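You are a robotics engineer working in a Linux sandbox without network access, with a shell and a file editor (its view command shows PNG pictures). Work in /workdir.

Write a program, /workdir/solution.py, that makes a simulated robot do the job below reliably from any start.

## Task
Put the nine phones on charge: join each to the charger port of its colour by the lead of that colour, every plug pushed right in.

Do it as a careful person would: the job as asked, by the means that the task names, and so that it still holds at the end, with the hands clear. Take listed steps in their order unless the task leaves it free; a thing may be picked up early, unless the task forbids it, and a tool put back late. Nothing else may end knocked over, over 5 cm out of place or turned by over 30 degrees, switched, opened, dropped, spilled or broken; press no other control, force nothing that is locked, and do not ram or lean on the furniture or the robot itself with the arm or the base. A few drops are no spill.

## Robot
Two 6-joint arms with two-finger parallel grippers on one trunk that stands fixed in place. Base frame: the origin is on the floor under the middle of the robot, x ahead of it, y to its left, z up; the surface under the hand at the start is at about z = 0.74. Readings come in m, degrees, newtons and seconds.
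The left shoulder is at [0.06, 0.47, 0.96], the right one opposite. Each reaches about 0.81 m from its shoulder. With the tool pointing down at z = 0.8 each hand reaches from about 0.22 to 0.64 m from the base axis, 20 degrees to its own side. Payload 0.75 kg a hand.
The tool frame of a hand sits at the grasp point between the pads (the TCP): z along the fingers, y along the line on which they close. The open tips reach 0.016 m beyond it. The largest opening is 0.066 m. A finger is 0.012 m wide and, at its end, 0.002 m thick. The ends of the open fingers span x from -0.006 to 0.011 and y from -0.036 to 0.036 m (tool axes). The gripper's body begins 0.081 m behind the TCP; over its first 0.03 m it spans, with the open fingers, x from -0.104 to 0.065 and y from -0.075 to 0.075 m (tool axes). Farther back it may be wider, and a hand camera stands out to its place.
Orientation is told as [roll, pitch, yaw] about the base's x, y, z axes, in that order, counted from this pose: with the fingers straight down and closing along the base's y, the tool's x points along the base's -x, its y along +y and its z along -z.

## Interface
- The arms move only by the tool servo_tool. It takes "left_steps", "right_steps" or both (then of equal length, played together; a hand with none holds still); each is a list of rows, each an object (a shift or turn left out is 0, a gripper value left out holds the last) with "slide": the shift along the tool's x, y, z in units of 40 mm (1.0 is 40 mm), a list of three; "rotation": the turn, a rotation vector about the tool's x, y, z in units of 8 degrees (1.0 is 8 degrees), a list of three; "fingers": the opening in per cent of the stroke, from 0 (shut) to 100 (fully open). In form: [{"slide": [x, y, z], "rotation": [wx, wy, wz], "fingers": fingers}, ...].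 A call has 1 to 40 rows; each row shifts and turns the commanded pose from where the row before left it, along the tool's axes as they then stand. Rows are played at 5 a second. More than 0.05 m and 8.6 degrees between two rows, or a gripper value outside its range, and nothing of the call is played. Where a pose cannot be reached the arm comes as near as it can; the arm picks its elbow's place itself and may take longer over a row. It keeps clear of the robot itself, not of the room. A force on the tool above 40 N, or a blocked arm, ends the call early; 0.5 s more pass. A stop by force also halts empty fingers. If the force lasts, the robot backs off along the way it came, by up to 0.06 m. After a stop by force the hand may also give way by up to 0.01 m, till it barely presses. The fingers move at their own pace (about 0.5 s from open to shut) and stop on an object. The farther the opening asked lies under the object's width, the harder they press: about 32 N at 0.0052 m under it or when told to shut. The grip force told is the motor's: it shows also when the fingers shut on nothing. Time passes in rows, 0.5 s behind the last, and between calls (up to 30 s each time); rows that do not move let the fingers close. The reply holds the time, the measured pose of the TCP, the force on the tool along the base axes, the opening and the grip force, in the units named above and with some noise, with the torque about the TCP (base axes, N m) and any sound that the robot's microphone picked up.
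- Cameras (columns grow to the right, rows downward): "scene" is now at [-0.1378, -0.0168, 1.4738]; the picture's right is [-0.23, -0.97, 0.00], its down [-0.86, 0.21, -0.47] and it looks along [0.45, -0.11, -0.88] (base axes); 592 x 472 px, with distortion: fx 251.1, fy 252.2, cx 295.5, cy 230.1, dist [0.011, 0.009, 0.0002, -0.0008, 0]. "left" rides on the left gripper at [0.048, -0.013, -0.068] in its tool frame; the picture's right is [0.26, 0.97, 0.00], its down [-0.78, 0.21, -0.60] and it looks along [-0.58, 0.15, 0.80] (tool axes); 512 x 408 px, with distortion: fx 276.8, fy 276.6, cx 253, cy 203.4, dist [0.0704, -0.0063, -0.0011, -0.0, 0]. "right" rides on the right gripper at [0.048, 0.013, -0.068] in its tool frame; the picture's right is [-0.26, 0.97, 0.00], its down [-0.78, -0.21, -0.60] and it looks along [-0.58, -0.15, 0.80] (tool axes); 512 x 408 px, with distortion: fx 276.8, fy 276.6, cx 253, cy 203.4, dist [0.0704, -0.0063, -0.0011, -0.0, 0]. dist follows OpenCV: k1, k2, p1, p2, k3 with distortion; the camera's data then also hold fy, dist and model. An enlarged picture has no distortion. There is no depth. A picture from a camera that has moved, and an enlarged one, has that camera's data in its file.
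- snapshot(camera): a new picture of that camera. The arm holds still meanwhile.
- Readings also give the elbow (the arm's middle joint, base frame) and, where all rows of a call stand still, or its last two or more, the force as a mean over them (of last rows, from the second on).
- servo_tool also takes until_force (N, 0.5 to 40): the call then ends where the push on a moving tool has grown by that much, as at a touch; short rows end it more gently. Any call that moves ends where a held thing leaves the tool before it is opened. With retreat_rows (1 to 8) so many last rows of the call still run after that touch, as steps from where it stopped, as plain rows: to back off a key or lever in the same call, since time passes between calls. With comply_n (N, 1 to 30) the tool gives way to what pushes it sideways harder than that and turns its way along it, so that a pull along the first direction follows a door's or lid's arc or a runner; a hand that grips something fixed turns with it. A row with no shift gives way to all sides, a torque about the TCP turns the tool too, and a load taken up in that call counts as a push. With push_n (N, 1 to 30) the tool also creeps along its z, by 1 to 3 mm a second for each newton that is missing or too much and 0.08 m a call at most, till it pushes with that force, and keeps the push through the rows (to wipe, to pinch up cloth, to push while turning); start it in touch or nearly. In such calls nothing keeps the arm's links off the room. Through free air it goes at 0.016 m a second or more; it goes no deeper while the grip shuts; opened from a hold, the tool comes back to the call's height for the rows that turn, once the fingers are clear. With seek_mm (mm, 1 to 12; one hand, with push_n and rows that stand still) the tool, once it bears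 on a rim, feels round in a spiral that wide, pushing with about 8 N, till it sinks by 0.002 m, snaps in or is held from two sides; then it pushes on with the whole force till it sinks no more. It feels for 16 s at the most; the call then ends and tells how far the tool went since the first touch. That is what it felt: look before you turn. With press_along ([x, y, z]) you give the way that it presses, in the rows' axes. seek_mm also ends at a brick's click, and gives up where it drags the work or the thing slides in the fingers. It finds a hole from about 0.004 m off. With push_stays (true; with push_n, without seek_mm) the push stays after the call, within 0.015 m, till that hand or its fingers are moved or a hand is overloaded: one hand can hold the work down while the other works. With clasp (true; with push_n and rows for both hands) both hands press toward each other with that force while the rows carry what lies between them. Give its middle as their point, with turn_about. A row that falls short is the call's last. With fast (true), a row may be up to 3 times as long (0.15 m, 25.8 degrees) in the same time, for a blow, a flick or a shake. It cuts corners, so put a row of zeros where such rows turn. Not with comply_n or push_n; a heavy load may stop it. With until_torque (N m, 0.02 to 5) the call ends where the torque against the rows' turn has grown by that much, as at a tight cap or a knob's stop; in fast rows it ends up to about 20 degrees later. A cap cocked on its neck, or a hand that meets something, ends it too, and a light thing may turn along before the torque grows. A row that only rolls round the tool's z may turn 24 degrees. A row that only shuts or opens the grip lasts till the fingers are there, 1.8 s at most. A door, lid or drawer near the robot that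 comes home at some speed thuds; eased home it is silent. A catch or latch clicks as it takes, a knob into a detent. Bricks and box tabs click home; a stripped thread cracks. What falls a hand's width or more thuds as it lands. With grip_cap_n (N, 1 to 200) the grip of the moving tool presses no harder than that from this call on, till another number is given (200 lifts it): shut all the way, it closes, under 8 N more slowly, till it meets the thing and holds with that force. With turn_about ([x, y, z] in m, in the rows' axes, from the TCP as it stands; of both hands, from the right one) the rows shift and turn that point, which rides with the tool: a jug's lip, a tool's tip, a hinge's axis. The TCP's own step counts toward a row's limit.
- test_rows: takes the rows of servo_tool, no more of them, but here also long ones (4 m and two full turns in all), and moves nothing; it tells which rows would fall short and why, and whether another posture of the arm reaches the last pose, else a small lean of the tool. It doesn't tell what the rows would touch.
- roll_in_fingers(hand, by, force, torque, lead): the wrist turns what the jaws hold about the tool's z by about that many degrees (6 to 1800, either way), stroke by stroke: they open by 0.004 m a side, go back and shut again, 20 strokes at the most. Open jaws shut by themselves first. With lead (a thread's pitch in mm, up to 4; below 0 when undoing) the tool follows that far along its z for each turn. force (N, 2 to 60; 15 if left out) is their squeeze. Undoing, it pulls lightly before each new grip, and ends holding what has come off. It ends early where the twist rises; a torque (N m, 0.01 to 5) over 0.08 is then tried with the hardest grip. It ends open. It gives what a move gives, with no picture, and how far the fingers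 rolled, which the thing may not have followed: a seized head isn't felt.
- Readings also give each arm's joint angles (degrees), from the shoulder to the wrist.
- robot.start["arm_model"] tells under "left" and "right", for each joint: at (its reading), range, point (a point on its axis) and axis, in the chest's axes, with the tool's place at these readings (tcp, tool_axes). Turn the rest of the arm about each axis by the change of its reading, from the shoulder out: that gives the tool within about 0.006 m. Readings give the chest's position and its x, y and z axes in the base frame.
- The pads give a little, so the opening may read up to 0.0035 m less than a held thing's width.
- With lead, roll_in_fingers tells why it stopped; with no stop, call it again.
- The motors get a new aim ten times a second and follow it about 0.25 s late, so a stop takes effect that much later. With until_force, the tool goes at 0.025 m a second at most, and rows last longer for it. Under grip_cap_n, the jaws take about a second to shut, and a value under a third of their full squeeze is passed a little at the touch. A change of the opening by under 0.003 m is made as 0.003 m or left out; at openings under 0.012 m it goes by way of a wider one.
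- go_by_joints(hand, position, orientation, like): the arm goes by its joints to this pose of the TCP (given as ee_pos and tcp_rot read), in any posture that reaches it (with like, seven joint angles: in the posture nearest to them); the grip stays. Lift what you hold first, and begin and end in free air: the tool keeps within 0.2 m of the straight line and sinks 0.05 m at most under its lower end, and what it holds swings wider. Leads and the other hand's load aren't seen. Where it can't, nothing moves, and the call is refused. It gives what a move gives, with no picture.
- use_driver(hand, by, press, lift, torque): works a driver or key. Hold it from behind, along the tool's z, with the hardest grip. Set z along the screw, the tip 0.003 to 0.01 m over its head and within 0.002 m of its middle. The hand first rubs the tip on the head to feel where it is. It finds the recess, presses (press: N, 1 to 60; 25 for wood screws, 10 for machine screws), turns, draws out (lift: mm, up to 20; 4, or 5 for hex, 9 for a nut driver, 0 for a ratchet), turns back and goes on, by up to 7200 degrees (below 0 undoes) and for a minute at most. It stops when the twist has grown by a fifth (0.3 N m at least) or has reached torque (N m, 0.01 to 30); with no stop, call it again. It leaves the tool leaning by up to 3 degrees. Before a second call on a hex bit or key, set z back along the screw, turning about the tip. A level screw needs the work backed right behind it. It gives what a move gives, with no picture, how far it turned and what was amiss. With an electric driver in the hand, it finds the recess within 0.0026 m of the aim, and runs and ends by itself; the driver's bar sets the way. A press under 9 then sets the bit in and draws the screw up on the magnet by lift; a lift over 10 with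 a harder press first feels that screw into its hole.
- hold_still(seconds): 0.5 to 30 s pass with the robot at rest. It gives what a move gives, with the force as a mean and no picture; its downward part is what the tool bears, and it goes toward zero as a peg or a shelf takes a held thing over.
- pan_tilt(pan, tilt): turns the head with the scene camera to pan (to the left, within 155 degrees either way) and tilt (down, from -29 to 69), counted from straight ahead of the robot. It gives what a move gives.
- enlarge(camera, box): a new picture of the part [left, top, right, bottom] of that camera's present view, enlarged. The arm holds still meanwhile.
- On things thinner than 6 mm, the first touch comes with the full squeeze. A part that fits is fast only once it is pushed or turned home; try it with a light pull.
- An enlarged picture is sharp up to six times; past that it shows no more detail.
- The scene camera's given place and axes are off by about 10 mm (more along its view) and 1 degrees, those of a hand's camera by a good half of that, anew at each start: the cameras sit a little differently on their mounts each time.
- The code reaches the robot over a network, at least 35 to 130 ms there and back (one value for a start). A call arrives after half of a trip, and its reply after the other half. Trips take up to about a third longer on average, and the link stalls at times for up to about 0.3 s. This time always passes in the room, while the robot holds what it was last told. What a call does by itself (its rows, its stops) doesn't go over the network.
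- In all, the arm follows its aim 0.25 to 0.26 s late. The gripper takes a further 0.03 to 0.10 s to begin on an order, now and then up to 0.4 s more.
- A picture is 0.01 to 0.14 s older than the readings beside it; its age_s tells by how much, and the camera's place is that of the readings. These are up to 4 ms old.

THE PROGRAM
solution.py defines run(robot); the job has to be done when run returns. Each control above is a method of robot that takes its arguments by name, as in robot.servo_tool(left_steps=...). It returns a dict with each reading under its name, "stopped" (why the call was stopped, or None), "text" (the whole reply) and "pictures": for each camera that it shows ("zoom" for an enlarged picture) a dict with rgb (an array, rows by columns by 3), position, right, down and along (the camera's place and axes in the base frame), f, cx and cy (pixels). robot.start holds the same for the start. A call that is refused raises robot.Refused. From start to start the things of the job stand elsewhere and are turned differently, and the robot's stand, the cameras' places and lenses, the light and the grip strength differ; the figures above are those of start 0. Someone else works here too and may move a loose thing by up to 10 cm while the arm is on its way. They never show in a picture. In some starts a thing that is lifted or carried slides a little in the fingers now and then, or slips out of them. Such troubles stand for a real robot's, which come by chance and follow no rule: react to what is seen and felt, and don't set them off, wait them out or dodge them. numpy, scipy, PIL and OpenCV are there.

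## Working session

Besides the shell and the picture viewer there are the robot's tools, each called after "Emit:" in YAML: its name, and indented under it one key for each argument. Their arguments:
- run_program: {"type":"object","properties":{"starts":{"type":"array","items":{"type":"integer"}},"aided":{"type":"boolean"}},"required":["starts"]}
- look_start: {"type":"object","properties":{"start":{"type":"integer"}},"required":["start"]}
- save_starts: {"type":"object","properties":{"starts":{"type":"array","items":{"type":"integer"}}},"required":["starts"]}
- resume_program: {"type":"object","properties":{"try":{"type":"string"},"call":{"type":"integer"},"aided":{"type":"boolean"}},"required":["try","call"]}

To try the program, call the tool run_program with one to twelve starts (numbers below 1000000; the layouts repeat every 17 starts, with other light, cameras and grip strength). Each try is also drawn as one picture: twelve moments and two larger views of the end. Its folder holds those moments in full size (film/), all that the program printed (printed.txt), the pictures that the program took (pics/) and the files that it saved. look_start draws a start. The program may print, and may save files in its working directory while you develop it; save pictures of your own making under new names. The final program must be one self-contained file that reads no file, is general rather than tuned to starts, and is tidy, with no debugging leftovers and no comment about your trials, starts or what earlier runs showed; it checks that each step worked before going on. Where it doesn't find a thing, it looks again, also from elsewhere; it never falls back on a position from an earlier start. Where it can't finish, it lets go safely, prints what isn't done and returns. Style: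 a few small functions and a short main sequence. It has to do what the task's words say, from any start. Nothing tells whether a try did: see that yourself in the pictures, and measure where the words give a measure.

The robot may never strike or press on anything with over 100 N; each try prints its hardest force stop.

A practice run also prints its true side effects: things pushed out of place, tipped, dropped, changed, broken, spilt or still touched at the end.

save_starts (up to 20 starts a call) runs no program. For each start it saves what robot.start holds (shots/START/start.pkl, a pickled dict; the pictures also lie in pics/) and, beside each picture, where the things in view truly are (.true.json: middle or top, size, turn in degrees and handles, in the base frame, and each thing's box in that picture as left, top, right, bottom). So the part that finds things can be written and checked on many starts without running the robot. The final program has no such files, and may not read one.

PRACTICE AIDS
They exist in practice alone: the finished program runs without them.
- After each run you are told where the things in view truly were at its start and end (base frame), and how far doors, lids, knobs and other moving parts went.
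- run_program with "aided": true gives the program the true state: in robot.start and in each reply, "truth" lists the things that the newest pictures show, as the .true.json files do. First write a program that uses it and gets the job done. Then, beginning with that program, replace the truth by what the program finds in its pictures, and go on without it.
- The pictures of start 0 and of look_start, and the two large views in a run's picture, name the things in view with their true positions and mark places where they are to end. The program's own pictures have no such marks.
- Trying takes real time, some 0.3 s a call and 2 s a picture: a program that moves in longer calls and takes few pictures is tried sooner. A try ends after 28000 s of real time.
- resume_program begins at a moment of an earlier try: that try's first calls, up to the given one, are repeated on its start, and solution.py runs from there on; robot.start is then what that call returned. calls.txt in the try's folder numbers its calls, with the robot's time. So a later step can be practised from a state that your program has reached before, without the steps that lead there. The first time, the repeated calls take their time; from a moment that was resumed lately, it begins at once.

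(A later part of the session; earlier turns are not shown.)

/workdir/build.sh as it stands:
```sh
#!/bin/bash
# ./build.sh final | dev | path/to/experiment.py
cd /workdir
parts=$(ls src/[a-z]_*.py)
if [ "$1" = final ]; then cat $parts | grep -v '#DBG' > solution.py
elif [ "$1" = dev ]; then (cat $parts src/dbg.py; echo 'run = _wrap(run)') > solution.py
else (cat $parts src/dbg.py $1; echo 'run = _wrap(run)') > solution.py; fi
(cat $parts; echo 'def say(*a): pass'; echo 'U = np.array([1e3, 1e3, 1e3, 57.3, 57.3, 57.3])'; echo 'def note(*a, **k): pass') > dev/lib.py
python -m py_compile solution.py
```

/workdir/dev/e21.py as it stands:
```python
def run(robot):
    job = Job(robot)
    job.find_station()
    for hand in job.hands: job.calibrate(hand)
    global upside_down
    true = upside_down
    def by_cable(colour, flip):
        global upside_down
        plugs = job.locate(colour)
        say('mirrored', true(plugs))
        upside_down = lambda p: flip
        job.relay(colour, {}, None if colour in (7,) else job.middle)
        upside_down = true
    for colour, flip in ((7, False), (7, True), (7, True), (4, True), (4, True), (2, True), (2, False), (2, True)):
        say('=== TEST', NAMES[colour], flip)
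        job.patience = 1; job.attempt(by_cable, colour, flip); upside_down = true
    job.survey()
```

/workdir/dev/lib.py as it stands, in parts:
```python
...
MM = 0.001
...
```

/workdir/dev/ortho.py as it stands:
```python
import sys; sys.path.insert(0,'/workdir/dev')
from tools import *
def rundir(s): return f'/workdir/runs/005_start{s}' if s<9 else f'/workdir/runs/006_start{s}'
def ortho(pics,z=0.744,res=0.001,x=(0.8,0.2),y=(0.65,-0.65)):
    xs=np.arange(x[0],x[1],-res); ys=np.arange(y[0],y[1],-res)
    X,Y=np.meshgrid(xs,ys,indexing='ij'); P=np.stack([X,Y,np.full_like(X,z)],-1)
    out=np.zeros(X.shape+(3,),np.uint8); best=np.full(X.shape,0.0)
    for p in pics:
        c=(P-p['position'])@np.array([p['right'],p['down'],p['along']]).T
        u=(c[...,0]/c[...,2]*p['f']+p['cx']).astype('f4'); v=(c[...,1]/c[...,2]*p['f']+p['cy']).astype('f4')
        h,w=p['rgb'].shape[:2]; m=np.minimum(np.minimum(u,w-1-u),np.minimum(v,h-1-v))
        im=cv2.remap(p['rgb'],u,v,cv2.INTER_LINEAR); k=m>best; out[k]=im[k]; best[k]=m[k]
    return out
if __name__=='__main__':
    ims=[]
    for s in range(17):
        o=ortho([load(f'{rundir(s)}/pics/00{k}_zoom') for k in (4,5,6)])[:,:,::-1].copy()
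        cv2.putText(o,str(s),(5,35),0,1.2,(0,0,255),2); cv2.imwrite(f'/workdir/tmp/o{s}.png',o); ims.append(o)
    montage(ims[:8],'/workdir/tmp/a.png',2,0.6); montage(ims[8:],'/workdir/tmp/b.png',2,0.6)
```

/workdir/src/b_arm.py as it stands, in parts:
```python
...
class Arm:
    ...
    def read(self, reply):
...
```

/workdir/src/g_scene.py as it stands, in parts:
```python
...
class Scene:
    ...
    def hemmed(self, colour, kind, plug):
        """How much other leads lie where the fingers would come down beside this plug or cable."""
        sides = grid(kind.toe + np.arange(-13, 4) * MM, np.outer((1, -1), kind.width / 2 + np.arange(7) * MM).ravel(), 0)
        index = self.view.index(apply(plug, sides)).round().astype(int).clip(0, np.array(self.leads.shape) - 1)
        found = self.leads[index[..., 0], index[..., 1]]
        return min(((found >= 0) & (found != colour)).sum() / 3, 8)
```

```bash
cd /workdir; cat dev/sum.sh; cat dev/a41.py; cat dev/a44.py
```

```text
#!/bin/bash
# sum.sh RUN : one line per lead with troubles
for d in /workdir/runs/$1_start*; do echo "== $(basename $d) $(grep -h ' real ' $d/log.txt)"; grep -E "JOIN|TROUBLE|pop|STOPPED|MISSED|GONE|CROSSED|AJAR| IN |SHORT|ABORT|Traceback|relay" $d/log.txt | sed -E 's/ IN .*/ IN/; s/^[0-9]+ +IN/+/; s/^[0-9]+ MISSED.*/m/; s/=== JOIN ([a-z]+) .*/\1:/; s/TROUBLE the/!/; s/ plug//; s/^[0-9]+ relay ([a-z]+) .*/(\1)/' | cut -c1-90 | tr '\n' ' ' | sed 's/  */ /g'; echo; done
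"""a41.py run:call ... [y0=] [w=] crops of surveys"""
import sys, pickle, glob, cv2, numpy as np
from tools import montage
ims=[]; o=dict(y0=150,w=620,x0=120,h=440,cols=3,scale=1); cache={}
for a in sys.argv[1:]:
    if '=' in a: k,v=a.split('='); o[k]=float(v) if k=='scale' else int(v); continue
    if '_' in a: run=a; continue
    if run not in cache: cache[run]=[e for e in pickle.load(open(f'/workdir/runs/{run}/log.pkl','rb'))['log'] if e['tag']=='survey']
    e=min(cache[run],key=lambda e:abs(e['call']-int(a)))
    im=cv2.imdecode(e['rgb'],1)[o['x0']:o['x0']+o['h'],o['y0']:o['y0']+o['w']].copy(); im=np.clip(im*1.15,0,255).astype('u1'); cv2.putText(im,run[-7:]+' %d'%e['call'],(3,22),0,.6,(0,255,255),2); ims.append(im)
montage(ims,'/workdir/tmp/a.png',o['cols'],o['scale'])
import sys, pickle, json
import lib; from lib import *
from tools import load
from ortho import rundir
for s in range(17):
    shots=[load(f'{rundir(s)}/pics/00{k}_zoom') for k in (4,5,6)]
    c=Camera(None,'scene',shots[1]); c.balance(Picture(shots[1],camera_pose(shots[1]),c.grey),grid(np.arange(.3,.42,.004),np.arange(-.2,.2,.004),TABLE))
    S=Scene.__new__(Scene); S.tile=lambda y: Picture(shots[TILES.index(y)],camera_pose(shots[TILES.index(y)]),c.grey)
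    S.station=find_station([S.tile(y) for y in TILES],(.3,-.5),(.7,.5))[1]; S.survey(set())
    out=[]; off=[]
    for k in range(9):
        P=S.plugs(k,[LARGE,SMALL])
        if len(P)<2: out.append(NAMES[k]+' missing'); continue
        h=S.hemmed(k,LARGE,P[LARGE])
        if h: out.append('%s %.1f'%(NAMES[k],h))
        if upside_down(P): out.append(NAMES[k]+' UP')
        p=next(S.cable(k),None); d=difference(P[LARGE],p) if p is not None else np.zeros(6); off.append('(%.0f %.0f %.0f)'%(d[0]*1e3,d[1]*1e3,np.degrees(d[5])))
    print(s,out,' '.join(off))
```

```bash
cd /workdir; ./build.sh dev/e21.py
```

```text
(no output)
```

Emit:
run_program:
  starts: [85,77]

```text
start 85: the program ran to its end; ended at 341 s after 206 calls; force stops 0; side effects: none; picture: runs/035_start85/film.png
truly, at the start (base frame, m): red charging lead middle [0.26, 0.075, 0.742]; red large plug middle [0.326, 0.123, 0.744], turned -69.0 degrees; red small plug middle [0.34, 0.083, 0.743], turned -69.0 degrees; blue charging lead middle [0.572, -0.361, 0.742]; blue large plug middle [0.65, -0.335, 0.744], turned -86.0 degrees; blue small plug middle [0.651, -0.377, 0.743], turned -86.0 degrees; yellow charging lead middle [0.312, 0.298, 0.742]; yellow large plug middle [0.392, 0.316, 0.744], turned -93.0 degrees; yellow small plug middle [0.388, 0.274, 0.743], turned -92.0 degrees; green charging lead middle [0.425, -0.475, 0.742]; green large plug middle [0.497, -0.435, 0.744], turned -76.0 degrees; green small plug middle [0.505, -0.476, 0.743], turned -76.0 degrees; pink charging lead middle [0.272, -0.255, 0.742]; pink large plug middle [0.347, -0.224, 0.744], turned -82.0 degrees; pink small plug middle [0.351, -0.266, 0.743], turned -82.0 degrees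; orange charging lead middle [0.615, 0.234, 0.742]
truly, at the end (base frame, m): red charging lead middle [0.259, 0.074, 0.742]; red large plug middle [0.326, 0.123, 0.744], turned -69.0 degrees; red small plug middle [0.337, 0.081, 0.743], turned -69.0 degrees; blue charging lead middle [0.573, -0.361, 0.742]; blue large plug middle [0.65, -0.335, 0.744], turned -86.0 degrees; blue small plug middle [0.651, -0.376, 0.743], turned -88.0 degrees; yellow charging lead middle [0.563, -0.574, 0.749]; yellow large plug middle [0.573, -0.503, 0.746], turned -48.0 degrees; yellow small plug middle [0.652, -0.538, 0.743], turned -54.0 degrees; green charging lead middle [0.425, -0.475, 0.742]; green large plug middle [0.497, -0.435, 0.744], turned -76.0 degrees; green small plug middle [0.505, -0.476, 0.743], turned -76.0 degrees; pink charging lead middle [0.607, -0.466, 0.743]; pink large plug middle [0.677, -0.44, 0.744], turned -104.0 degrees; pink small plug middle [0.684, -0.472, 0.743], turned -67.0 degrees; orange charging lead middle [0.615, 0.234, 0.742]

start 77: the program ran to its end; ended at 320 s after 205 calls; force stops 0; side effects: none; picture: runs/035_start77/film.png
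truly, at the start (base frame, m): red charging lead middle [0.361, 0.288, 0.742]; red large plug middle [0.419, 0.346, 0.744], turned -61.0 degrees; red small plug middle [0.438, 0.308, 0.743], turned -61.0 degrees; blue charging lead middle [0.481, -0.276, 0.742]; blue large plug middle [0.552, -0.236, 0.744], turned -76.0 degrees; blue small plug middle [0.56, -0.278, 0.743], turned -76.0 degrees; yellow charging lead middle [0.28, 0.365, 0.742]; yellow large plug middle [0.349, 0.408, 0.744], turned -73.0 degrees; yellow small plug middle [0.359, 0.367, 0.743], turned -73.0 degrees; green charging lead middle [0.608, -0.364, 0.742]; green large plug middle [0.663, -0.304, 0.744], turned -57.0 degrees; green small plug middle [0.684, -0.34, 0.743], turned -57.0 degrees; pink charging lead middle [0.327, -0.294, 0.742]; pink large plug middle [0.397, -0.246, 0.744], turned -66.0 degrees; pink small plug middle [0.399, -0.281, 0.743], turned -60.0 degrees; orange charging lead middle [0.481, 0.317, 0.742]
truly, at the end (base frame, m): red charging lead middle [0.361, 0.288, 0.742]; red large plug middle [0.419, 0.346, 0.744], turned -61.0 degrees; red small plug middle [0.438, 0.308, 0.743], turned -61.0 degrees; blue charging lead middle [0.481, -0.276, 0.742]; blue large plug middle [0.552, -0.236, 0.744], turned -76.0 degrees; blue small plug middle [0.56, -0.278, 0.743], turned -76.0 degrees; yellow charging lead middle [0.629, 0.353, 0.742]; yellow large plug middle [0.703, 0.386, 0.744], turned -90.0 degrees; yellow small plug middle [0.708, 0.344, 0.743], turned -71.0 degrees; green charging lead middle [0.608, -0.364, 0.742]; green large plug middle [0.663, -0.304, 0.744], turned -57.0 degrees; green small plug middle [0.684, -0.34, 0.743], turned -57.0 degrees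; pink charging lead middle [0.575, -0.48, 0.744]; pink large plug middle [0.58, -0.41, 0.747], turned -47.0 degrees; pink small plug middle [0.667, -0.44, 0.743], turned -56.0 degrees; orange charging lead middle [0.481, 0.317, 0.742]
```

```bash
cd /workdir; for s in 85 77; do echo == $s; grep -vE "fingers|view| gap | fit " runs/035_start$s/log.txt | cut -c1-170; done
```

```text
== 85
39 === TEST white False
43 locate white {'large plug': (array([-98.52,  23.48]), 30), 'small plug': (array([-78.4 , -13.04]), 30)}
43 mirrored False
43 relay white None 1.9 cable  [-207.    -66.18] 118 -> [-200.  -21.] 90
45    cable 254 [-2.36  4.11  0.  ]
47    cable 81 [-2.84  4.17  0.  ]
50    at grip [-0.45 -1.51  2.28 -0.25 -0.4  -0.17] [-3.2, -6.4, 4.9]
59 === TEST white True
63 locate white {'large plug': (array([-57.11, -10.14]), -6), 'small plug': (array([-73.13, -75.04]), -6)}
63 mirrored False
63 relay white None 1.9 cable FLIP [-196.36  -13.48] 69 -> [-200.  -21.] -90
65    cable 253 [1.21 3.72 0.  ]
67    cable 75 [1.36 3.59 0.  ]
70    at grip [ 1.59 -0.34  2.69  0.06  0.18 -0.2 ] [-0.7, -2.7, 2.9]
79 === TEST white True
83 locate white {'large plug': (array([-61.05, -40.  ]), 0), 'small plug': (array([-65.07,  20.  ]), 0)}
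83 mirrored True
83 relay white None 1.9 cable FLIP [-192.    -12.34] -87 -> [-200.  -21.] 90
85    cable 233 [-1.43 -6.19  0.  ]
87    cable 71 [-1.28 -6.38  0.  ]
90    at grip [ 0.38  2.25  2.86 -0.21  0.12  0.22] [-0.3, -0.3, 1.5]
99 === TEST pink True
103 locate pink {'large plug': (array([-121.11, -151.86]), 6), 'small plug': (array([-118.13, -193.96]), 6)}
103 mirrored False
103 relay pink [-0.03  0.13] 3.2 cable FLIP [-209.97 -205.05] -171 -> [  70. -396.] -90
105    cable 245 [0.06 0.76 0.  ]
107    cable 105 [0.05 0.85 0.  ]
110    at grip [ 0.62 -0.35  1.32 -0.13 -0.02  0.48] [-1.9, -2.8, -0.1]
120 === TEST pink True
124 locate pink {'small plug': (array([ 102.07, -323.56]), 72)}
124 mirrored False
124 relay pink [-0.03  0.13] 3.2 cable FLIP [ 102.37 -452.33] -33 -> [  70. -396.] 90
126    cable 329 [ 0.83 -3.73  0.  ]
128    cable 118 [ 0.91 -3.98  0.  ]
131    at grip [ 0.32  0.02  3.38  0.21 -0.06 -0.35] [-4.1, 0.2, 1.1]
141 === TEST yellow True
145 locate yellow {'large plug': (array([-77.11, 382.86]), -6), 'small plug': (array([-81.13, 340.96]), -6)}
145 mirrored False
145 relay yellow [-0.03  0.13] 36.8 cable FLIP [-215.    359.39] 117 -> [-200.   84.] -90
147    cable 359 [-1.12  6.35  0.  ]
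149    cable 113 [-1.19  6.87  0.  ]
152    at grip [ 0.31  0.53  1.6  -0.16 -0.13  0.05] [-2.7, 1.3, 1.9]
162 === TEST yellow False
166 locate yellow {'large plug': (array([-47.11,  82.14]), 6), 'small plug': (array([-89.4 , 164.96]), 30)}
166 mirrored True
166 relay yellow [-0.03  0.13] 3.8 cable  [-189.52   69.22] -58 -> [  40. -486.] -90
168    cable 247 [0.38 0.75 0.  ]
170    cable 99 [0.48 0.54 0.  ]
173    at grip [ 1.01  0.07  3.41  0.23 -0.05 -0.2 ] [-0.6, -1.8, 1.4]
182 === TEST yellow True
186 locate yellow {'large plug': (array([ 189.89, -509.86]), 6), 'small plug': (array([ 176.44, -430.93]), 18)}
186 mirrored True
186 relay yellow [-0.03  0.13] 3.8 cable FLIP [  98.21 -511.51] -7 -> [  40. -486.] 90
188    cable 239 [-0.4   3.48  0.  ]
190    cable 97 [-0.34  2.98  0.  ]
193    at grip [ 1.07  1.28  3.72 -0.11  0.23 -0.07] [-4.1, -0.3, 5.2]
206 real 621 cpu 34
== 77
39 === TEST white False
43 locate white {'large plug': (array([-68.14,  84.44]), 36), 'small plug': (array([-45.97,  48.83]), 36)}
43 mirrored False
43 relay white None 1.9 cable  [-169.87   -7.65] -66 -> [-200.  -21.] -90
45    cable 229 [-1.95 -4.92  0.  ]
47    cable 82 [-1.99 -5.37  0.  ]
50    at grip [ 0.15  0.77  4.26 -0.05 -0.16  0.06] [-3.1, 7.5, 1.2]
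59 === TEST white True
63 locate white {'large plug': (array([-71.11,  30.14]), 6), 'small plug': (array([-58.56, -20.93]), 18)}
63 mirrored False
63 relay white None 1.9 cable FLIP [-193.11  -26.85] -74 -> [-200.  -21.] 90
65    cable 231 [ 0.55 -5.68  0.  ]
67    cable 81 [ 0.44 -5.76  0.  ]
70    at grip [-0.08  0.69  4.29  0.13 -0.14 -0.1 ] [-4.1, 4.1, -0.2]
79 === TEST white True
83 locate white {'large plug': (array([-65.11, -52.86]), 6), 'small plug': (array([-63.13,  -1.04]), -6)}
83 mirrored True
83 relay white None 1.9 cable FLIP [-195.22  -17.24] -101 -> [-200.  -21.] 90
85    cable 188 [-0.73 -2.98  0.  ]
87    cable 73 [-0.9  -3.27  0.  ]
90    at grip [0.87 0.79 4.   0.24 0.28 0.14] [-4.3, 7.4, 0.1]
99 === TEST pink True
103 locate pink {'large plug': (array([ -72.  , -267.55]), 24), 'small plug': (array([ -71.4 , -301.04]), 30)}
103 mirrored False
103 relay pink [-0.13  0.03] 4.6 cable FLIP [-199.3  -330.53] 100 -> [  40. -486.] -90
105    cable 444 [-2.61 11.02  0.  ]
107    cable 128 [-2.77 11.07  0.  ]
110    at grip [-0.66 -2.81  1.32  0.55 -0.46  0.08] [-0.1, -0.4, -1.9]
120 === TEST pink True
124 locate pink {'large plug': (array([ 184.89, -503.86]), 6), 'small plug': (array([ 172.87, -443.96]), 6)}
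124 mirrored True
124 relay pink [-0.13  0.03] 4.6 cable FLIP [  97.7 -507.1] -2 -> [  40. -486.] 90
126    cable 232 [ 0.44 -2.3   0.  ]
128    cable 87 [ 0.29 -2.24  0.  ]
131    at grip [ 0.78  3.32  2.51  0.04  0.1  -0.55] [3.0, -0.5, 2.8]
140 === TEST yellow True
144 locate yellow {'large plug': (array([-118.59,  372.38]), 18), 'small plug': (array([-109.56,  332.07]), 18)}
144 mirrored False
144 relay yellow [-0.13  0.03] 3.4 cable FLIP [-208.82  301.6 ] -165 -> [100. 324.] -90
146    cable 239 [ 1.36 -4.09  0.  ]
148    cable 99 [ 1.27 -4.89  0.  ]
151    at grip [ 0.25  0.22  1.01 -0.07 -0.22 -0.2 ] [-2.1, 1.1, -2.2]
160 === TEST yellow False
164 locate yellow {'large plug': (array([243.41, 312.38]), 18), 'small plug': (array([139.04, 408.07]), 66)}
164 mirrored True
164 relay yellow [-0.13  0.03] 3.4 cable  [105.68 272.81] -43 -> [100. 324.] -90
166    cable 216 [0.08 5.62 0.  ]
168    cable 104 [0.07 5.71 0.  ]
171    at grip [-1.1   0.3   4.07 -0.16 -0.52 -0.13] [0.0, 1.2, 2.7]
180 === TEST yellow True
184 locate yellow {'large plug': (array([231.95, 293.  ]), 0), 'small plug': (array([227.71, 338.94]), -12)}
184 mirrored True
184 relay yellow [-0.13  0.03] 3.4 cable FLIP [ 96.8  314.59] -80 -> [100. 324.] 90
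186    cable 261 [-1.31  4.08  0.  ]
188    cable 99 [-0.99  4.02  0.  ]
191    at grip [ 1.19  2.71  3.26 -0.33 -0.01 -0.25] [-1.1, -0.1, -0.3]
205 real 562 cpu 30
```

```bash
cd /workdir/dev; python a41.py 035_start85 43 63 83 103 124 145 166 186 206 y0=0 w=1240 x0=0 h=600 cols=2 scale=0.7
```

```text
(no output)
```

View /workdir/tmp/a.png

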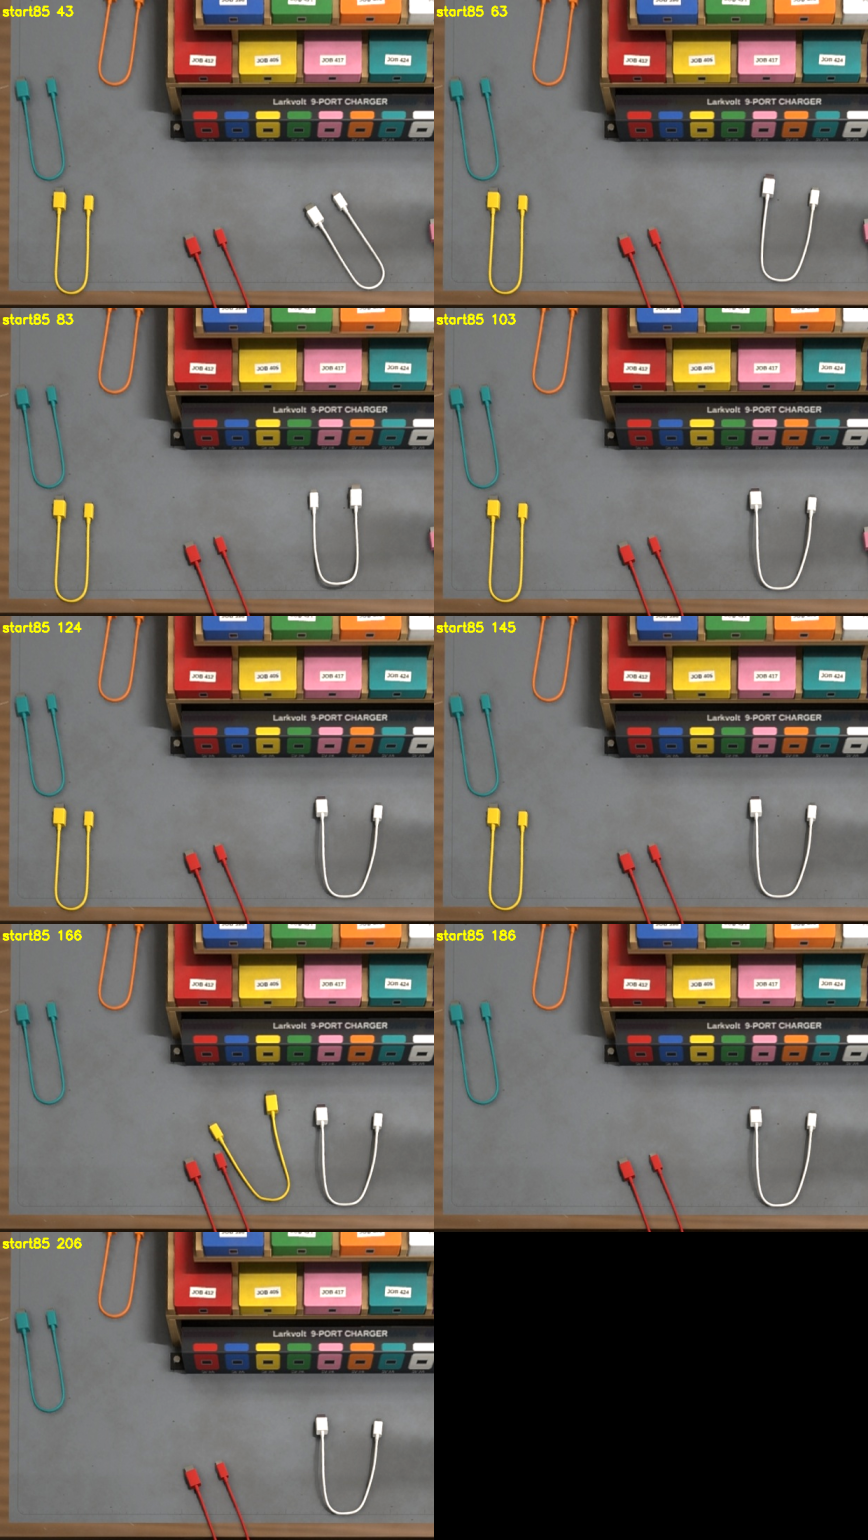

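```bash
cd /workdir/dev; grep -n "def montage" -A12 tools.py; python a41.py 035_start85 103 124 145 186 206 035_start77 103 124 144 206 y0=620 w=620 x0=0 h=600 cols=3 scale=0.7
```

```text
20:def montage(paths,out,cols=3,scale=1.0,rot=False):
21-    ims=[]
22-    for q in paths:
23-        im=cv2.imread(q) if isinstance(q,str) else q
24-        if rot: im=im[::-1,::-1].copy()
25-        if scale!=1: im=cv2.resize(im,None,fx=scale,fy=scale,interpolation=cv2.INTER_AREA)
26-        if isinstance(q,str): cv2.putText(im,q.split('/')[-1][:-4],(3,12),0,0.4,(0,255,255),1)
27-        ims.append(im)
28-    H=max(i.shape[0] for i in ims); W=max(i.shape[1] for i in ims)
29-    rows=(len(ims)+cols-1)//cols
30-    M=np.zeros((rows*H,cols*W,3),np.uint8)
31-    for k,im in enumerate(ims):
32-        M[k//cols*H:k//cols*H+im.shape[0],k%cols*W:k%cols*W+im.shape[1]]=im
```

View /workdir/tmp/a.png

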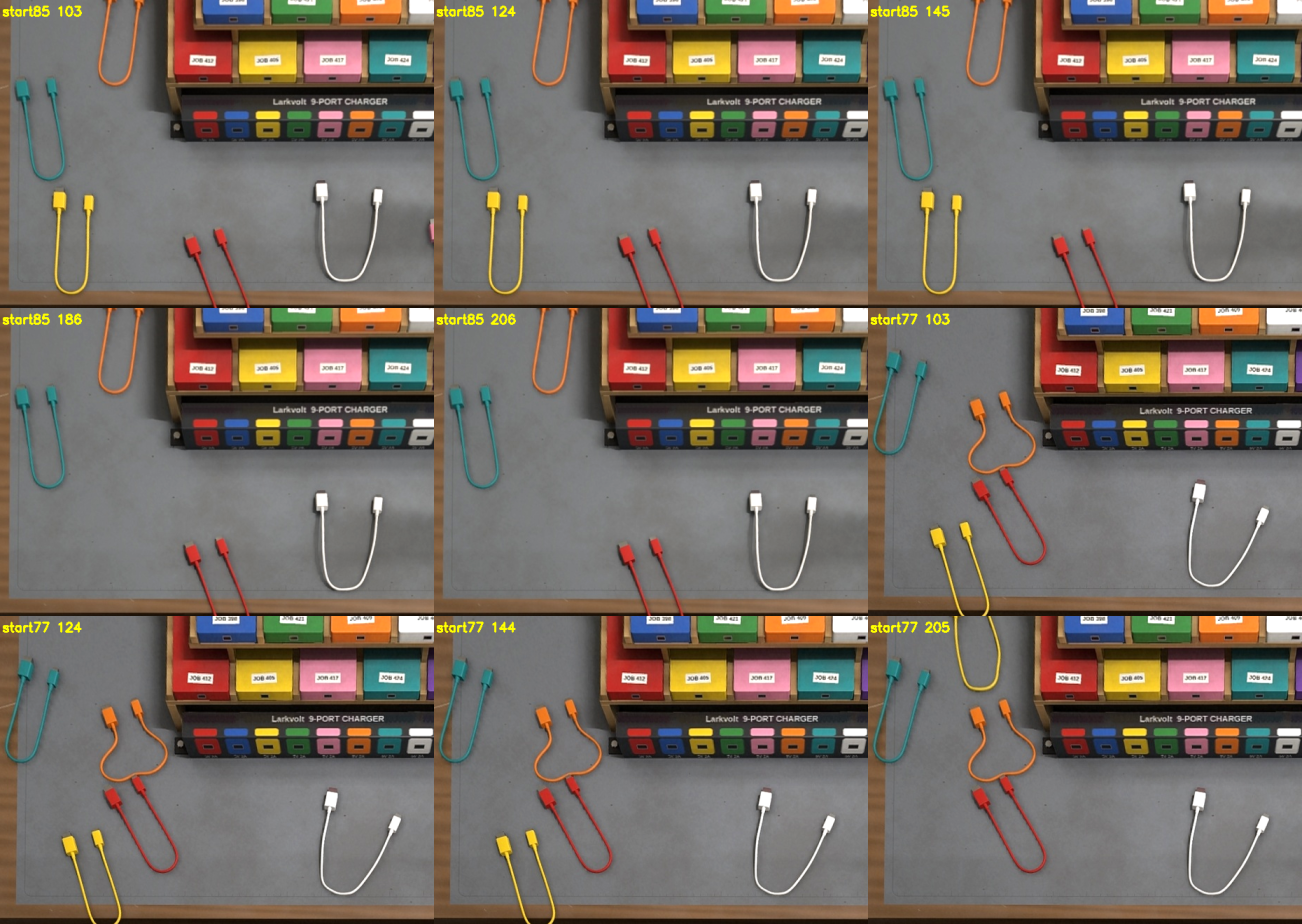

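```bash
cd /workdir/dev; sed -i 's/^for a in sys.argv\[1:\]:/for a in sorted(sys.argv[1:],key=lambda a:"=" not in a):/' a41.py; python a41.py 035_start85 103 124 145 186 206 035_start77 103 124 144 206 y0=700 w=540 x0=0 h=600 cols=5 scale=0.55
```

```text
(no output)
```

View /workdir/tmp/a.png

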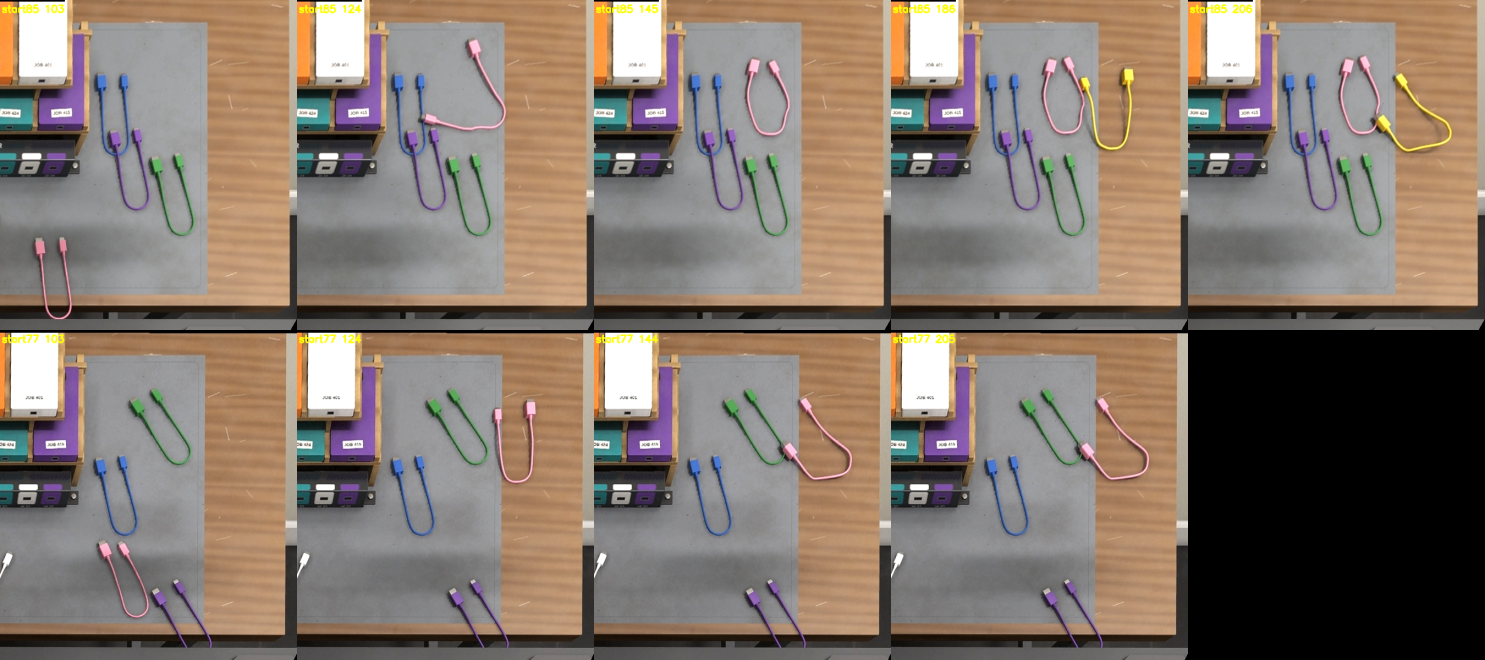

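```bash
cd /workdir; cat dev/ed.py; python - <<'E'
import re
p='src/g_scene.py'; s=open(p).read()
s=s.replace("np.arange(-13, 4) * MM, np.outer((1, -1), kind.width / 2 + np.arange(7) * MM)","np.arange(-16, 4) * MM, np.outer((1, -1), kind.width / 2 + np.arange(9) * MM)")
open(p,'w').write(s)
E
./build.sh dev; cd dev; python a44.py | cut -d'(' -f1
```

```text
def sub(path, old, new, count=1):
    path='/workdir/src/'+path
    s=open(path).read(); assert old in s, (path, old); open(path,'w').write(s.replace(old,new,count))
def cut(path, a, b, new):
    path='/workdir/src/'+path
    s=open(path).read(); i=s.index(a); j=s.index(b,i) if b else len(s); open(path,'w').write(s[:i]+new+s[j:])
0 [] 
1 [] 
2 ['red 3.0'] 
3 [] 
4 ['orange missing'] 
5 [] 
6 ['red 1.0'] 
7 [] 
8 ['red 1.7'] 
9 [] 
10 ['red 3.3'] 
11 [] 
12 [] 
13 [] 
14 ['yellow 8.0'] 
15 [] 
16 ['purple 8.0'] 
```

Emit:
run_program:
  starts: [95,96,99,100]

```text
start 95: the program ran to its end; ended at 1199 s after 1086 calls; force stops 1, the hardest at 40 N; side effects: none; picture: runs/036_start95/film.png
truly, at the start (base frame, m): red charging lead middle [0.303, 0.277, 0.742]; red large plug middle [0.367, 0.327, 0.744], turned -67.0 degrees; red small plug middle [0.382, 0.287, 0.743], turned -67.0 degrees; blue charging lead middle [0.505, -0.236, 0.742]; blue large plug middle [0.585, -0.262, 0.744], turned -122.0 degrees; blue small plug middle [0.558, -0.294, 0.743], turned -122.0 degrees; yellow charging lead middle [0.352, 0.354, 0.742]; yellow large plug middle [0.418, 0.401, 0.744], turned -68.0 degrees; yellow small plug middle [0.432, 0.362, 0.743], turned -68.0 degrees; green charging lead middle [0.45, -0.403, 0.742]; green large plug middle [0.505, -0.342, 0.744], turned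 -57.0 degrees; pink charging lead middle [0.279, -0.271, 0.742]; pink large plug middle [0.354, -0.239, 0.744], turned -82.0 degrees; pink small plug middle [0.358, -0.279, 0.743], turned -83.0 degrees; orange charging lead middle [0.595, 0.312, 0.742]; orange large plug middle [0.674, 0.335, 0.744], turned -89.0 degrees
truly, at the end (base frame, m): red charging lead middle [0.421, 0.184, 0.769]; red large plug middle [0.469, 0.202, 0.762], turned -90.0 degrees; red small plug middle [0.51, 0.202, 0.797], turned -90.0 degrees; blue charging lead middle [0.455, 0.146, 0.794]; blue large plug middle [0.47, 0.159, 0.762], turned -90.0 degrees; yellow charging lead middle [0.42, 0.098, 0.772]; yellow large plug middle [0.47, 0.116, 0.762], turned -90.0 degrees; yellow small plug middle [0.51, 0.116, 0.797], turned -90.0 degrees; green charging lead middle [0.459, 0.059, 0.808]; pink charging lead middle [0.421, 0.01, 0.772]; pink large plug middle [0.47, 0.03, 0.762], turned -90.0 degrees; orange charging lead middle [0.454, -0.026, 0.787]; orange large plug middle [0.47, -0.013, 0.762], turned -90.0 degrees; orange small plug middle [0.55, -0.013, 0.835], turned -90.0 degrees; teal charging lead middle [0.424, -0.05, 0.766]; teal small plug middle [0.51, -0.056, 0.796], turned -90.0 degrees

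start 96: the program ran to its end; ended at 1321 s after 1185 calls; force stops 0; side effects: none; picture: runs/036_start96/film.png
truly, at the start (base frame, m): red charging lead middle [0.239, 0.179, 0.741]; red large plug middle [0.29, 0.242, 0.744], turned -54.0 degrees; red small plug middle [0.313, 0.207, 0.743], turned -54.0 degrees; blue charging lead middle [0.623, -0.305, 0.742]; blue large plug middle [0.677, -0.243, 0.744], turned -56.0 degrees; blue small plug middle [0.699, -0.279, 0.743], turned -56.0 degrees; yellow charging lead middle [0.255, 0.368, 0.742]; yellow large plug middle [0.331, 0.397, 0.744], turned -84.0 degrees; yellow small plug middle [0.334, 0.355, 0.743], turned -84.0 degrees; green charging lead middle [0.487, -0.361, 0.742]; green large plug middle [0.548, -0.307, 0.744], turned -64.0 degrees; green small plug middle [0.565, -0.346, 0.743], turned -64.0 degrees; pink charging lead middle [0.341, -0.115, 0.742]; pink large plug middle [0.422, -0.101, 0.744], turned -95.0 degrees; pink small plug middle [0.416, -0.143, 0.743], turned -95.0 degrees; orange charging lead middle [0.424, 0.362, 0.742]
truly, at the end (base frame, m): red charging lead middle [0.421, 0.182, 0.772]; red large plug middle [0.469, 0.202, 0.762], turned -90.0 degrees; red small plug middle [0.51, 0.202, 0.797], turned -90.0 degrees; blue charging lead middle [0.456, 0.144, 0.794]; blue large plug middle [0.469, 0.159, 0.762], turned -90.0 degrees; blue small plug middle [0.55, 0.159, 0.835], turned -90.0 degrees; yellow charging lead middle [0.42, 0.098, 0.77]; yellow large plug middle [0.469, 0.116, 0.762], turned -90.0 degrees; yellow small plug middle [0.51, 0.116, 0.797], turned -90.0 degrees; green charging lead middle [0.456, 0.059, 0.803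]; green large plug middle [0.469, 0.073, 0.762], turned -90.0 degrees; pink charging lead middle [0.421, 0.011, 0.771]; pink large plug middle [0.469, 0.03, 0.762], turned -90.0 degrees; pink small plug middle [0.51, 0.03, 0.797], turned -90.0 degrees; orange charging lead middle [0.457, -0.029, 0.791]; orange large plug middle [0.47, -0.013, 0.762], turned -90.0 degrees

start 99: the program ran to its end; ended at 1196 s after 1048 calls; force stops 0; side effects: ch white lead c is still touched; picture: runs/036_start99/film.png
truly, at the start (base frame, m): red charging lead middle [0.292, 0.269, 0.742]; red large plug middle [0.372, 0.252, 0.744], turned -117.0 degrees; red small plug middle [0.351, 0.215, 0.743], turned -117.0 degrees; blue charging lead middle [0.556, -0.231, 0.742]; blue large plug middle [0.636, -0.254, 0.744], turned -125.0 degrees; blue small plug middle [0.61, -0.287, 0.743], turned -125.0 degrees; yellow charging lead middle [0.369, 0.456, 0.743]; yellow large plug middle [0.45, 0.454, 0.744], turned -106.0 degrees; yellow small plug middle [0.437, 0.414, 0.743], turned -107.0 degrees; green charging lead middle [0.42, -0.436, 0.742]; green large plug middle [0.489, -0.391, 0.744], turned -72.0 degrees; green small plug middle [0.5, -0.431, 0.743], turned -72.0 degrees; pink charging lead middle [0.319, -0.203, 0.742]; pink large plug middle [0.401, -0.206, 0.744], turned -107.0 degrees; pink small plug middle [0.387, -0.245, 0.743], turned -107.0 degrees; orange charging lead middle [0.505, 0.358, 0.742]
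truly, at the end (base frame, m): red charging lead middle [0.423, 0.18, 0.77]; red large plug middle [0.47, 0.202, 0.762], turned -90.0 degrees; red small plug middle [0.51, 0.202, 0.797], turned -90.0 degrees; blue charging lead middle [0.455, 0.144, 0.79]; blue large plug middle [0.469, 0.159, 0.762], turned -91.0 degrees; blue small plug middle [0.55, 0.16, 0.835], turned -90.0 degrees; yellow charging lead middle [0.421, 0.096, 0.77]; yellow large plug middle [0.47, 0.116, 0.762], turned -90.0 degrees; yellow small plug middle [0.51, 0.116, 0.797], turned -90.0 degrees; green charging lead middle [0.454, 0.06, 0.793]; green large plug middle [0.47, 0.073, 0.762], turned -90.0 degrees; pink charging lead middle [0.422, 0.008, 0.77]; pink large plug middle [0.47, 0.03, 0.762], turned -90.0 degrees; orange charging lead middle [0.384, -0.036, 0.746]; orange large plug middle [0.47, -0.013, 0.762], turned -90.0 degrees; orange small plug middle [0.447, -0.091, 0.743], turned -110.0 degrees
aborted

start 100: the program ran to its end; ended at 1409 s after 1222 calls; force stops 1, the hardest at 44 N; side effects: none; picture: runs/036_start100/film.png
truly, at the start (base frame, m): red charging lead middle [0.341, 0.247, 0.742]; red large plug middle [0.408, 0.294, 0.744], turned -70.0 degrees; red small plug middle [0.421, 0.253, 0.743], turned -70.0 degrees; blue charging lead middle [0.548, -0.261, 0.742]; blue large plug middle [0.63, -0.256, 0.744], turned -102.0 degrees; blue small plug middle [0.619, -0.297, 0.743], turned -102.0 degrees; yellow charging lead middle [0.265, 0.389, 0.742]; yellow large plug middle [0.345, 0.407, 0.744], turned -92.0 degrees; yellow small plug middle [0.341, 0.365, 0.744], turned -92.0 degrees; green charging lead middle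 [0.619, -0.329, 0.742]; green large plug middle [0.701, -0.33, 0.744], turned -106.0 degrees; green small plug middle [0.687, -0.37, 0.743], turned -106.0 degrees; pink charging lead middle [0.259, -0.176, 0.742]; pink large plug middle [0.339, -0.194, 0.744], turned -117.0 degrees; pink small plug middle [0.318, -0.23, 0.743], turned -117.0 degrees; orange charging lead middle [0.577, 0.306, 0.742]
truly, at the end (base frame, m): red charging lead middle [0.421, 0.182, 0.772]; red large plug middle [0.469, 0.202, 0.762], turned -91.0 degrees; red small plug middle [0.51, 0.202, 0.797], turned -90.0 degrees; blue charging lead middle [0.452, 0.144, 0.789]; blue large plug middle [0.47, 0.159, 0.762], turned -90.0 degrees; blue small plug middle [0.55, 0.159, 0.835], turned -90.0 degrees; yellow charging lead middle [0.421, 0.096, 0.772]; yellow large plug middle [0.47, 0.116, 0.762], turned -90.0 degrees; yellow small plug middle [0.51, 0.116, 0.797], turned -90.0 degrees; green charging lead middle [0.455, 0.06, 0.794]; green large plug middle [0.47, 0.073, 0.762], turned -90.0 degrees; green small plug middle [0.55, 0.073, 0.835], turned -90.0 degrees; pink charging lead middle [0.421, 0.008, 0.772]; pink large plug middle [0.47, 0.03, 0.762], turned -90.0 degrees; pink small plug middle [0.51, 0.03, 0.797], turned -90.0 degrees; orange charging lead middle [0.464, -0.043, 0.779]
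```

```bash
cd /workdir; cp -r src old/src_036; dev/sum.sh 036; cat runs/036_start*/printed.txt
```

```text
== 036_start100 1222 real 2813 cpu 142
(orange) (orange) (orange) (teal) (teal) (white) (white) 191 TROUBLE no grip fits 195 red: (white) 204 TROUBLE no grip fits 205 red: (white) 214 TROUBLE no grip fits 215 red: (white) + + 316 blue: (blue) + + 419 yellow: + + 502 green: (green) + + 608 pink: + m m + 711 orange: 734 TROUBLE something is in the way beside the orange large 735 orange: 748 ! orange large is not where it was 749 orange: 762 ! orange large is not where it was 763 orange: (orange) (orange) (orange) m + + 914 teal: + + 999 white: (white) 1012 STOPPED stopped in row 2 (right hand): the force on the tool passed its limit at 44 N 1013 ! right arm was stopped 1014 white: (white) (white) m + + 1142 purple: + + 
== 036_start95 1086 real 2474 cpu 122
(white) (orange) (orange) (teal) (teal) 147 TROUBLE no grip fits 151 red: (teal) 160 TROUBLE no grip fits 161 red: (teal) (teal) (red) + 278 TROUBLE something is in the way beside the red small 279 red: + 317 blue: (blue) + + 419 yellow: + + 500 green: (green) + + 602 pink: m m + + 707 orange: m + + 801 teal: 821 CROSSED + m + 895 white: m + + 983 purple: 1000 STOPPED stopped in row 1 (right hand): the force on the tool passed its limit at 40 N 1001 ! right arm was stopped 1004 purple: + + 
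== 036_start96 1185 real 2750 cpu 143
(pink) 58 TROUBLE something is in the way beside the pink large (pink) (white) 94 TROUBLE no grip fits (white) 107 TROUBLE no grip fits (white) (orange) (orange) (teal) (teal) 226 red: + + 305 blue: (blue) + + 409 yellow: 419 TROUBLE no grip fits 420 yellow: 429 TROUBLE no grip fits 430 yellow: (yellow) + + 531 green: (green) m + m + 653 pink: m + + 742 orange: + + 825 teal: 850 ! teal large sits badly in the fingers 857 teal: + m + 943 white: (white) (white) (white) (white) + + 1105 purple: + + 
== 036_start99 1048 real 2365 cpu 107
(white) (orange) (orange) (teal) (teal) 160 red: + + 238 blue: (blue) + + 338 yellow: + + 420 green: (green) + + 522 pink: + + 604 orange: + 670 ! port for the orange small is not in view 677 orange: 700 ! port for the orange small is not in view 707 orange: 730 ! port for the orange small is not in view 737 orange: 759 ! port for the orange small is not in view 766 orange: 789 ! port for the orange small is not in view 796 teal: + 860 ! port for the teal small is not in view 867 teal: 888 ! port for the teal small is not in view 895 teal: 918 ! port for the teal small is not in view 925 teal: 948 ! port for the teal small is not in view 955 teal: 976 ! port for the teal small is not in view 983 white: + 1048 ! port for the white small is not in view 1048 ABORTED 
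aborted
```

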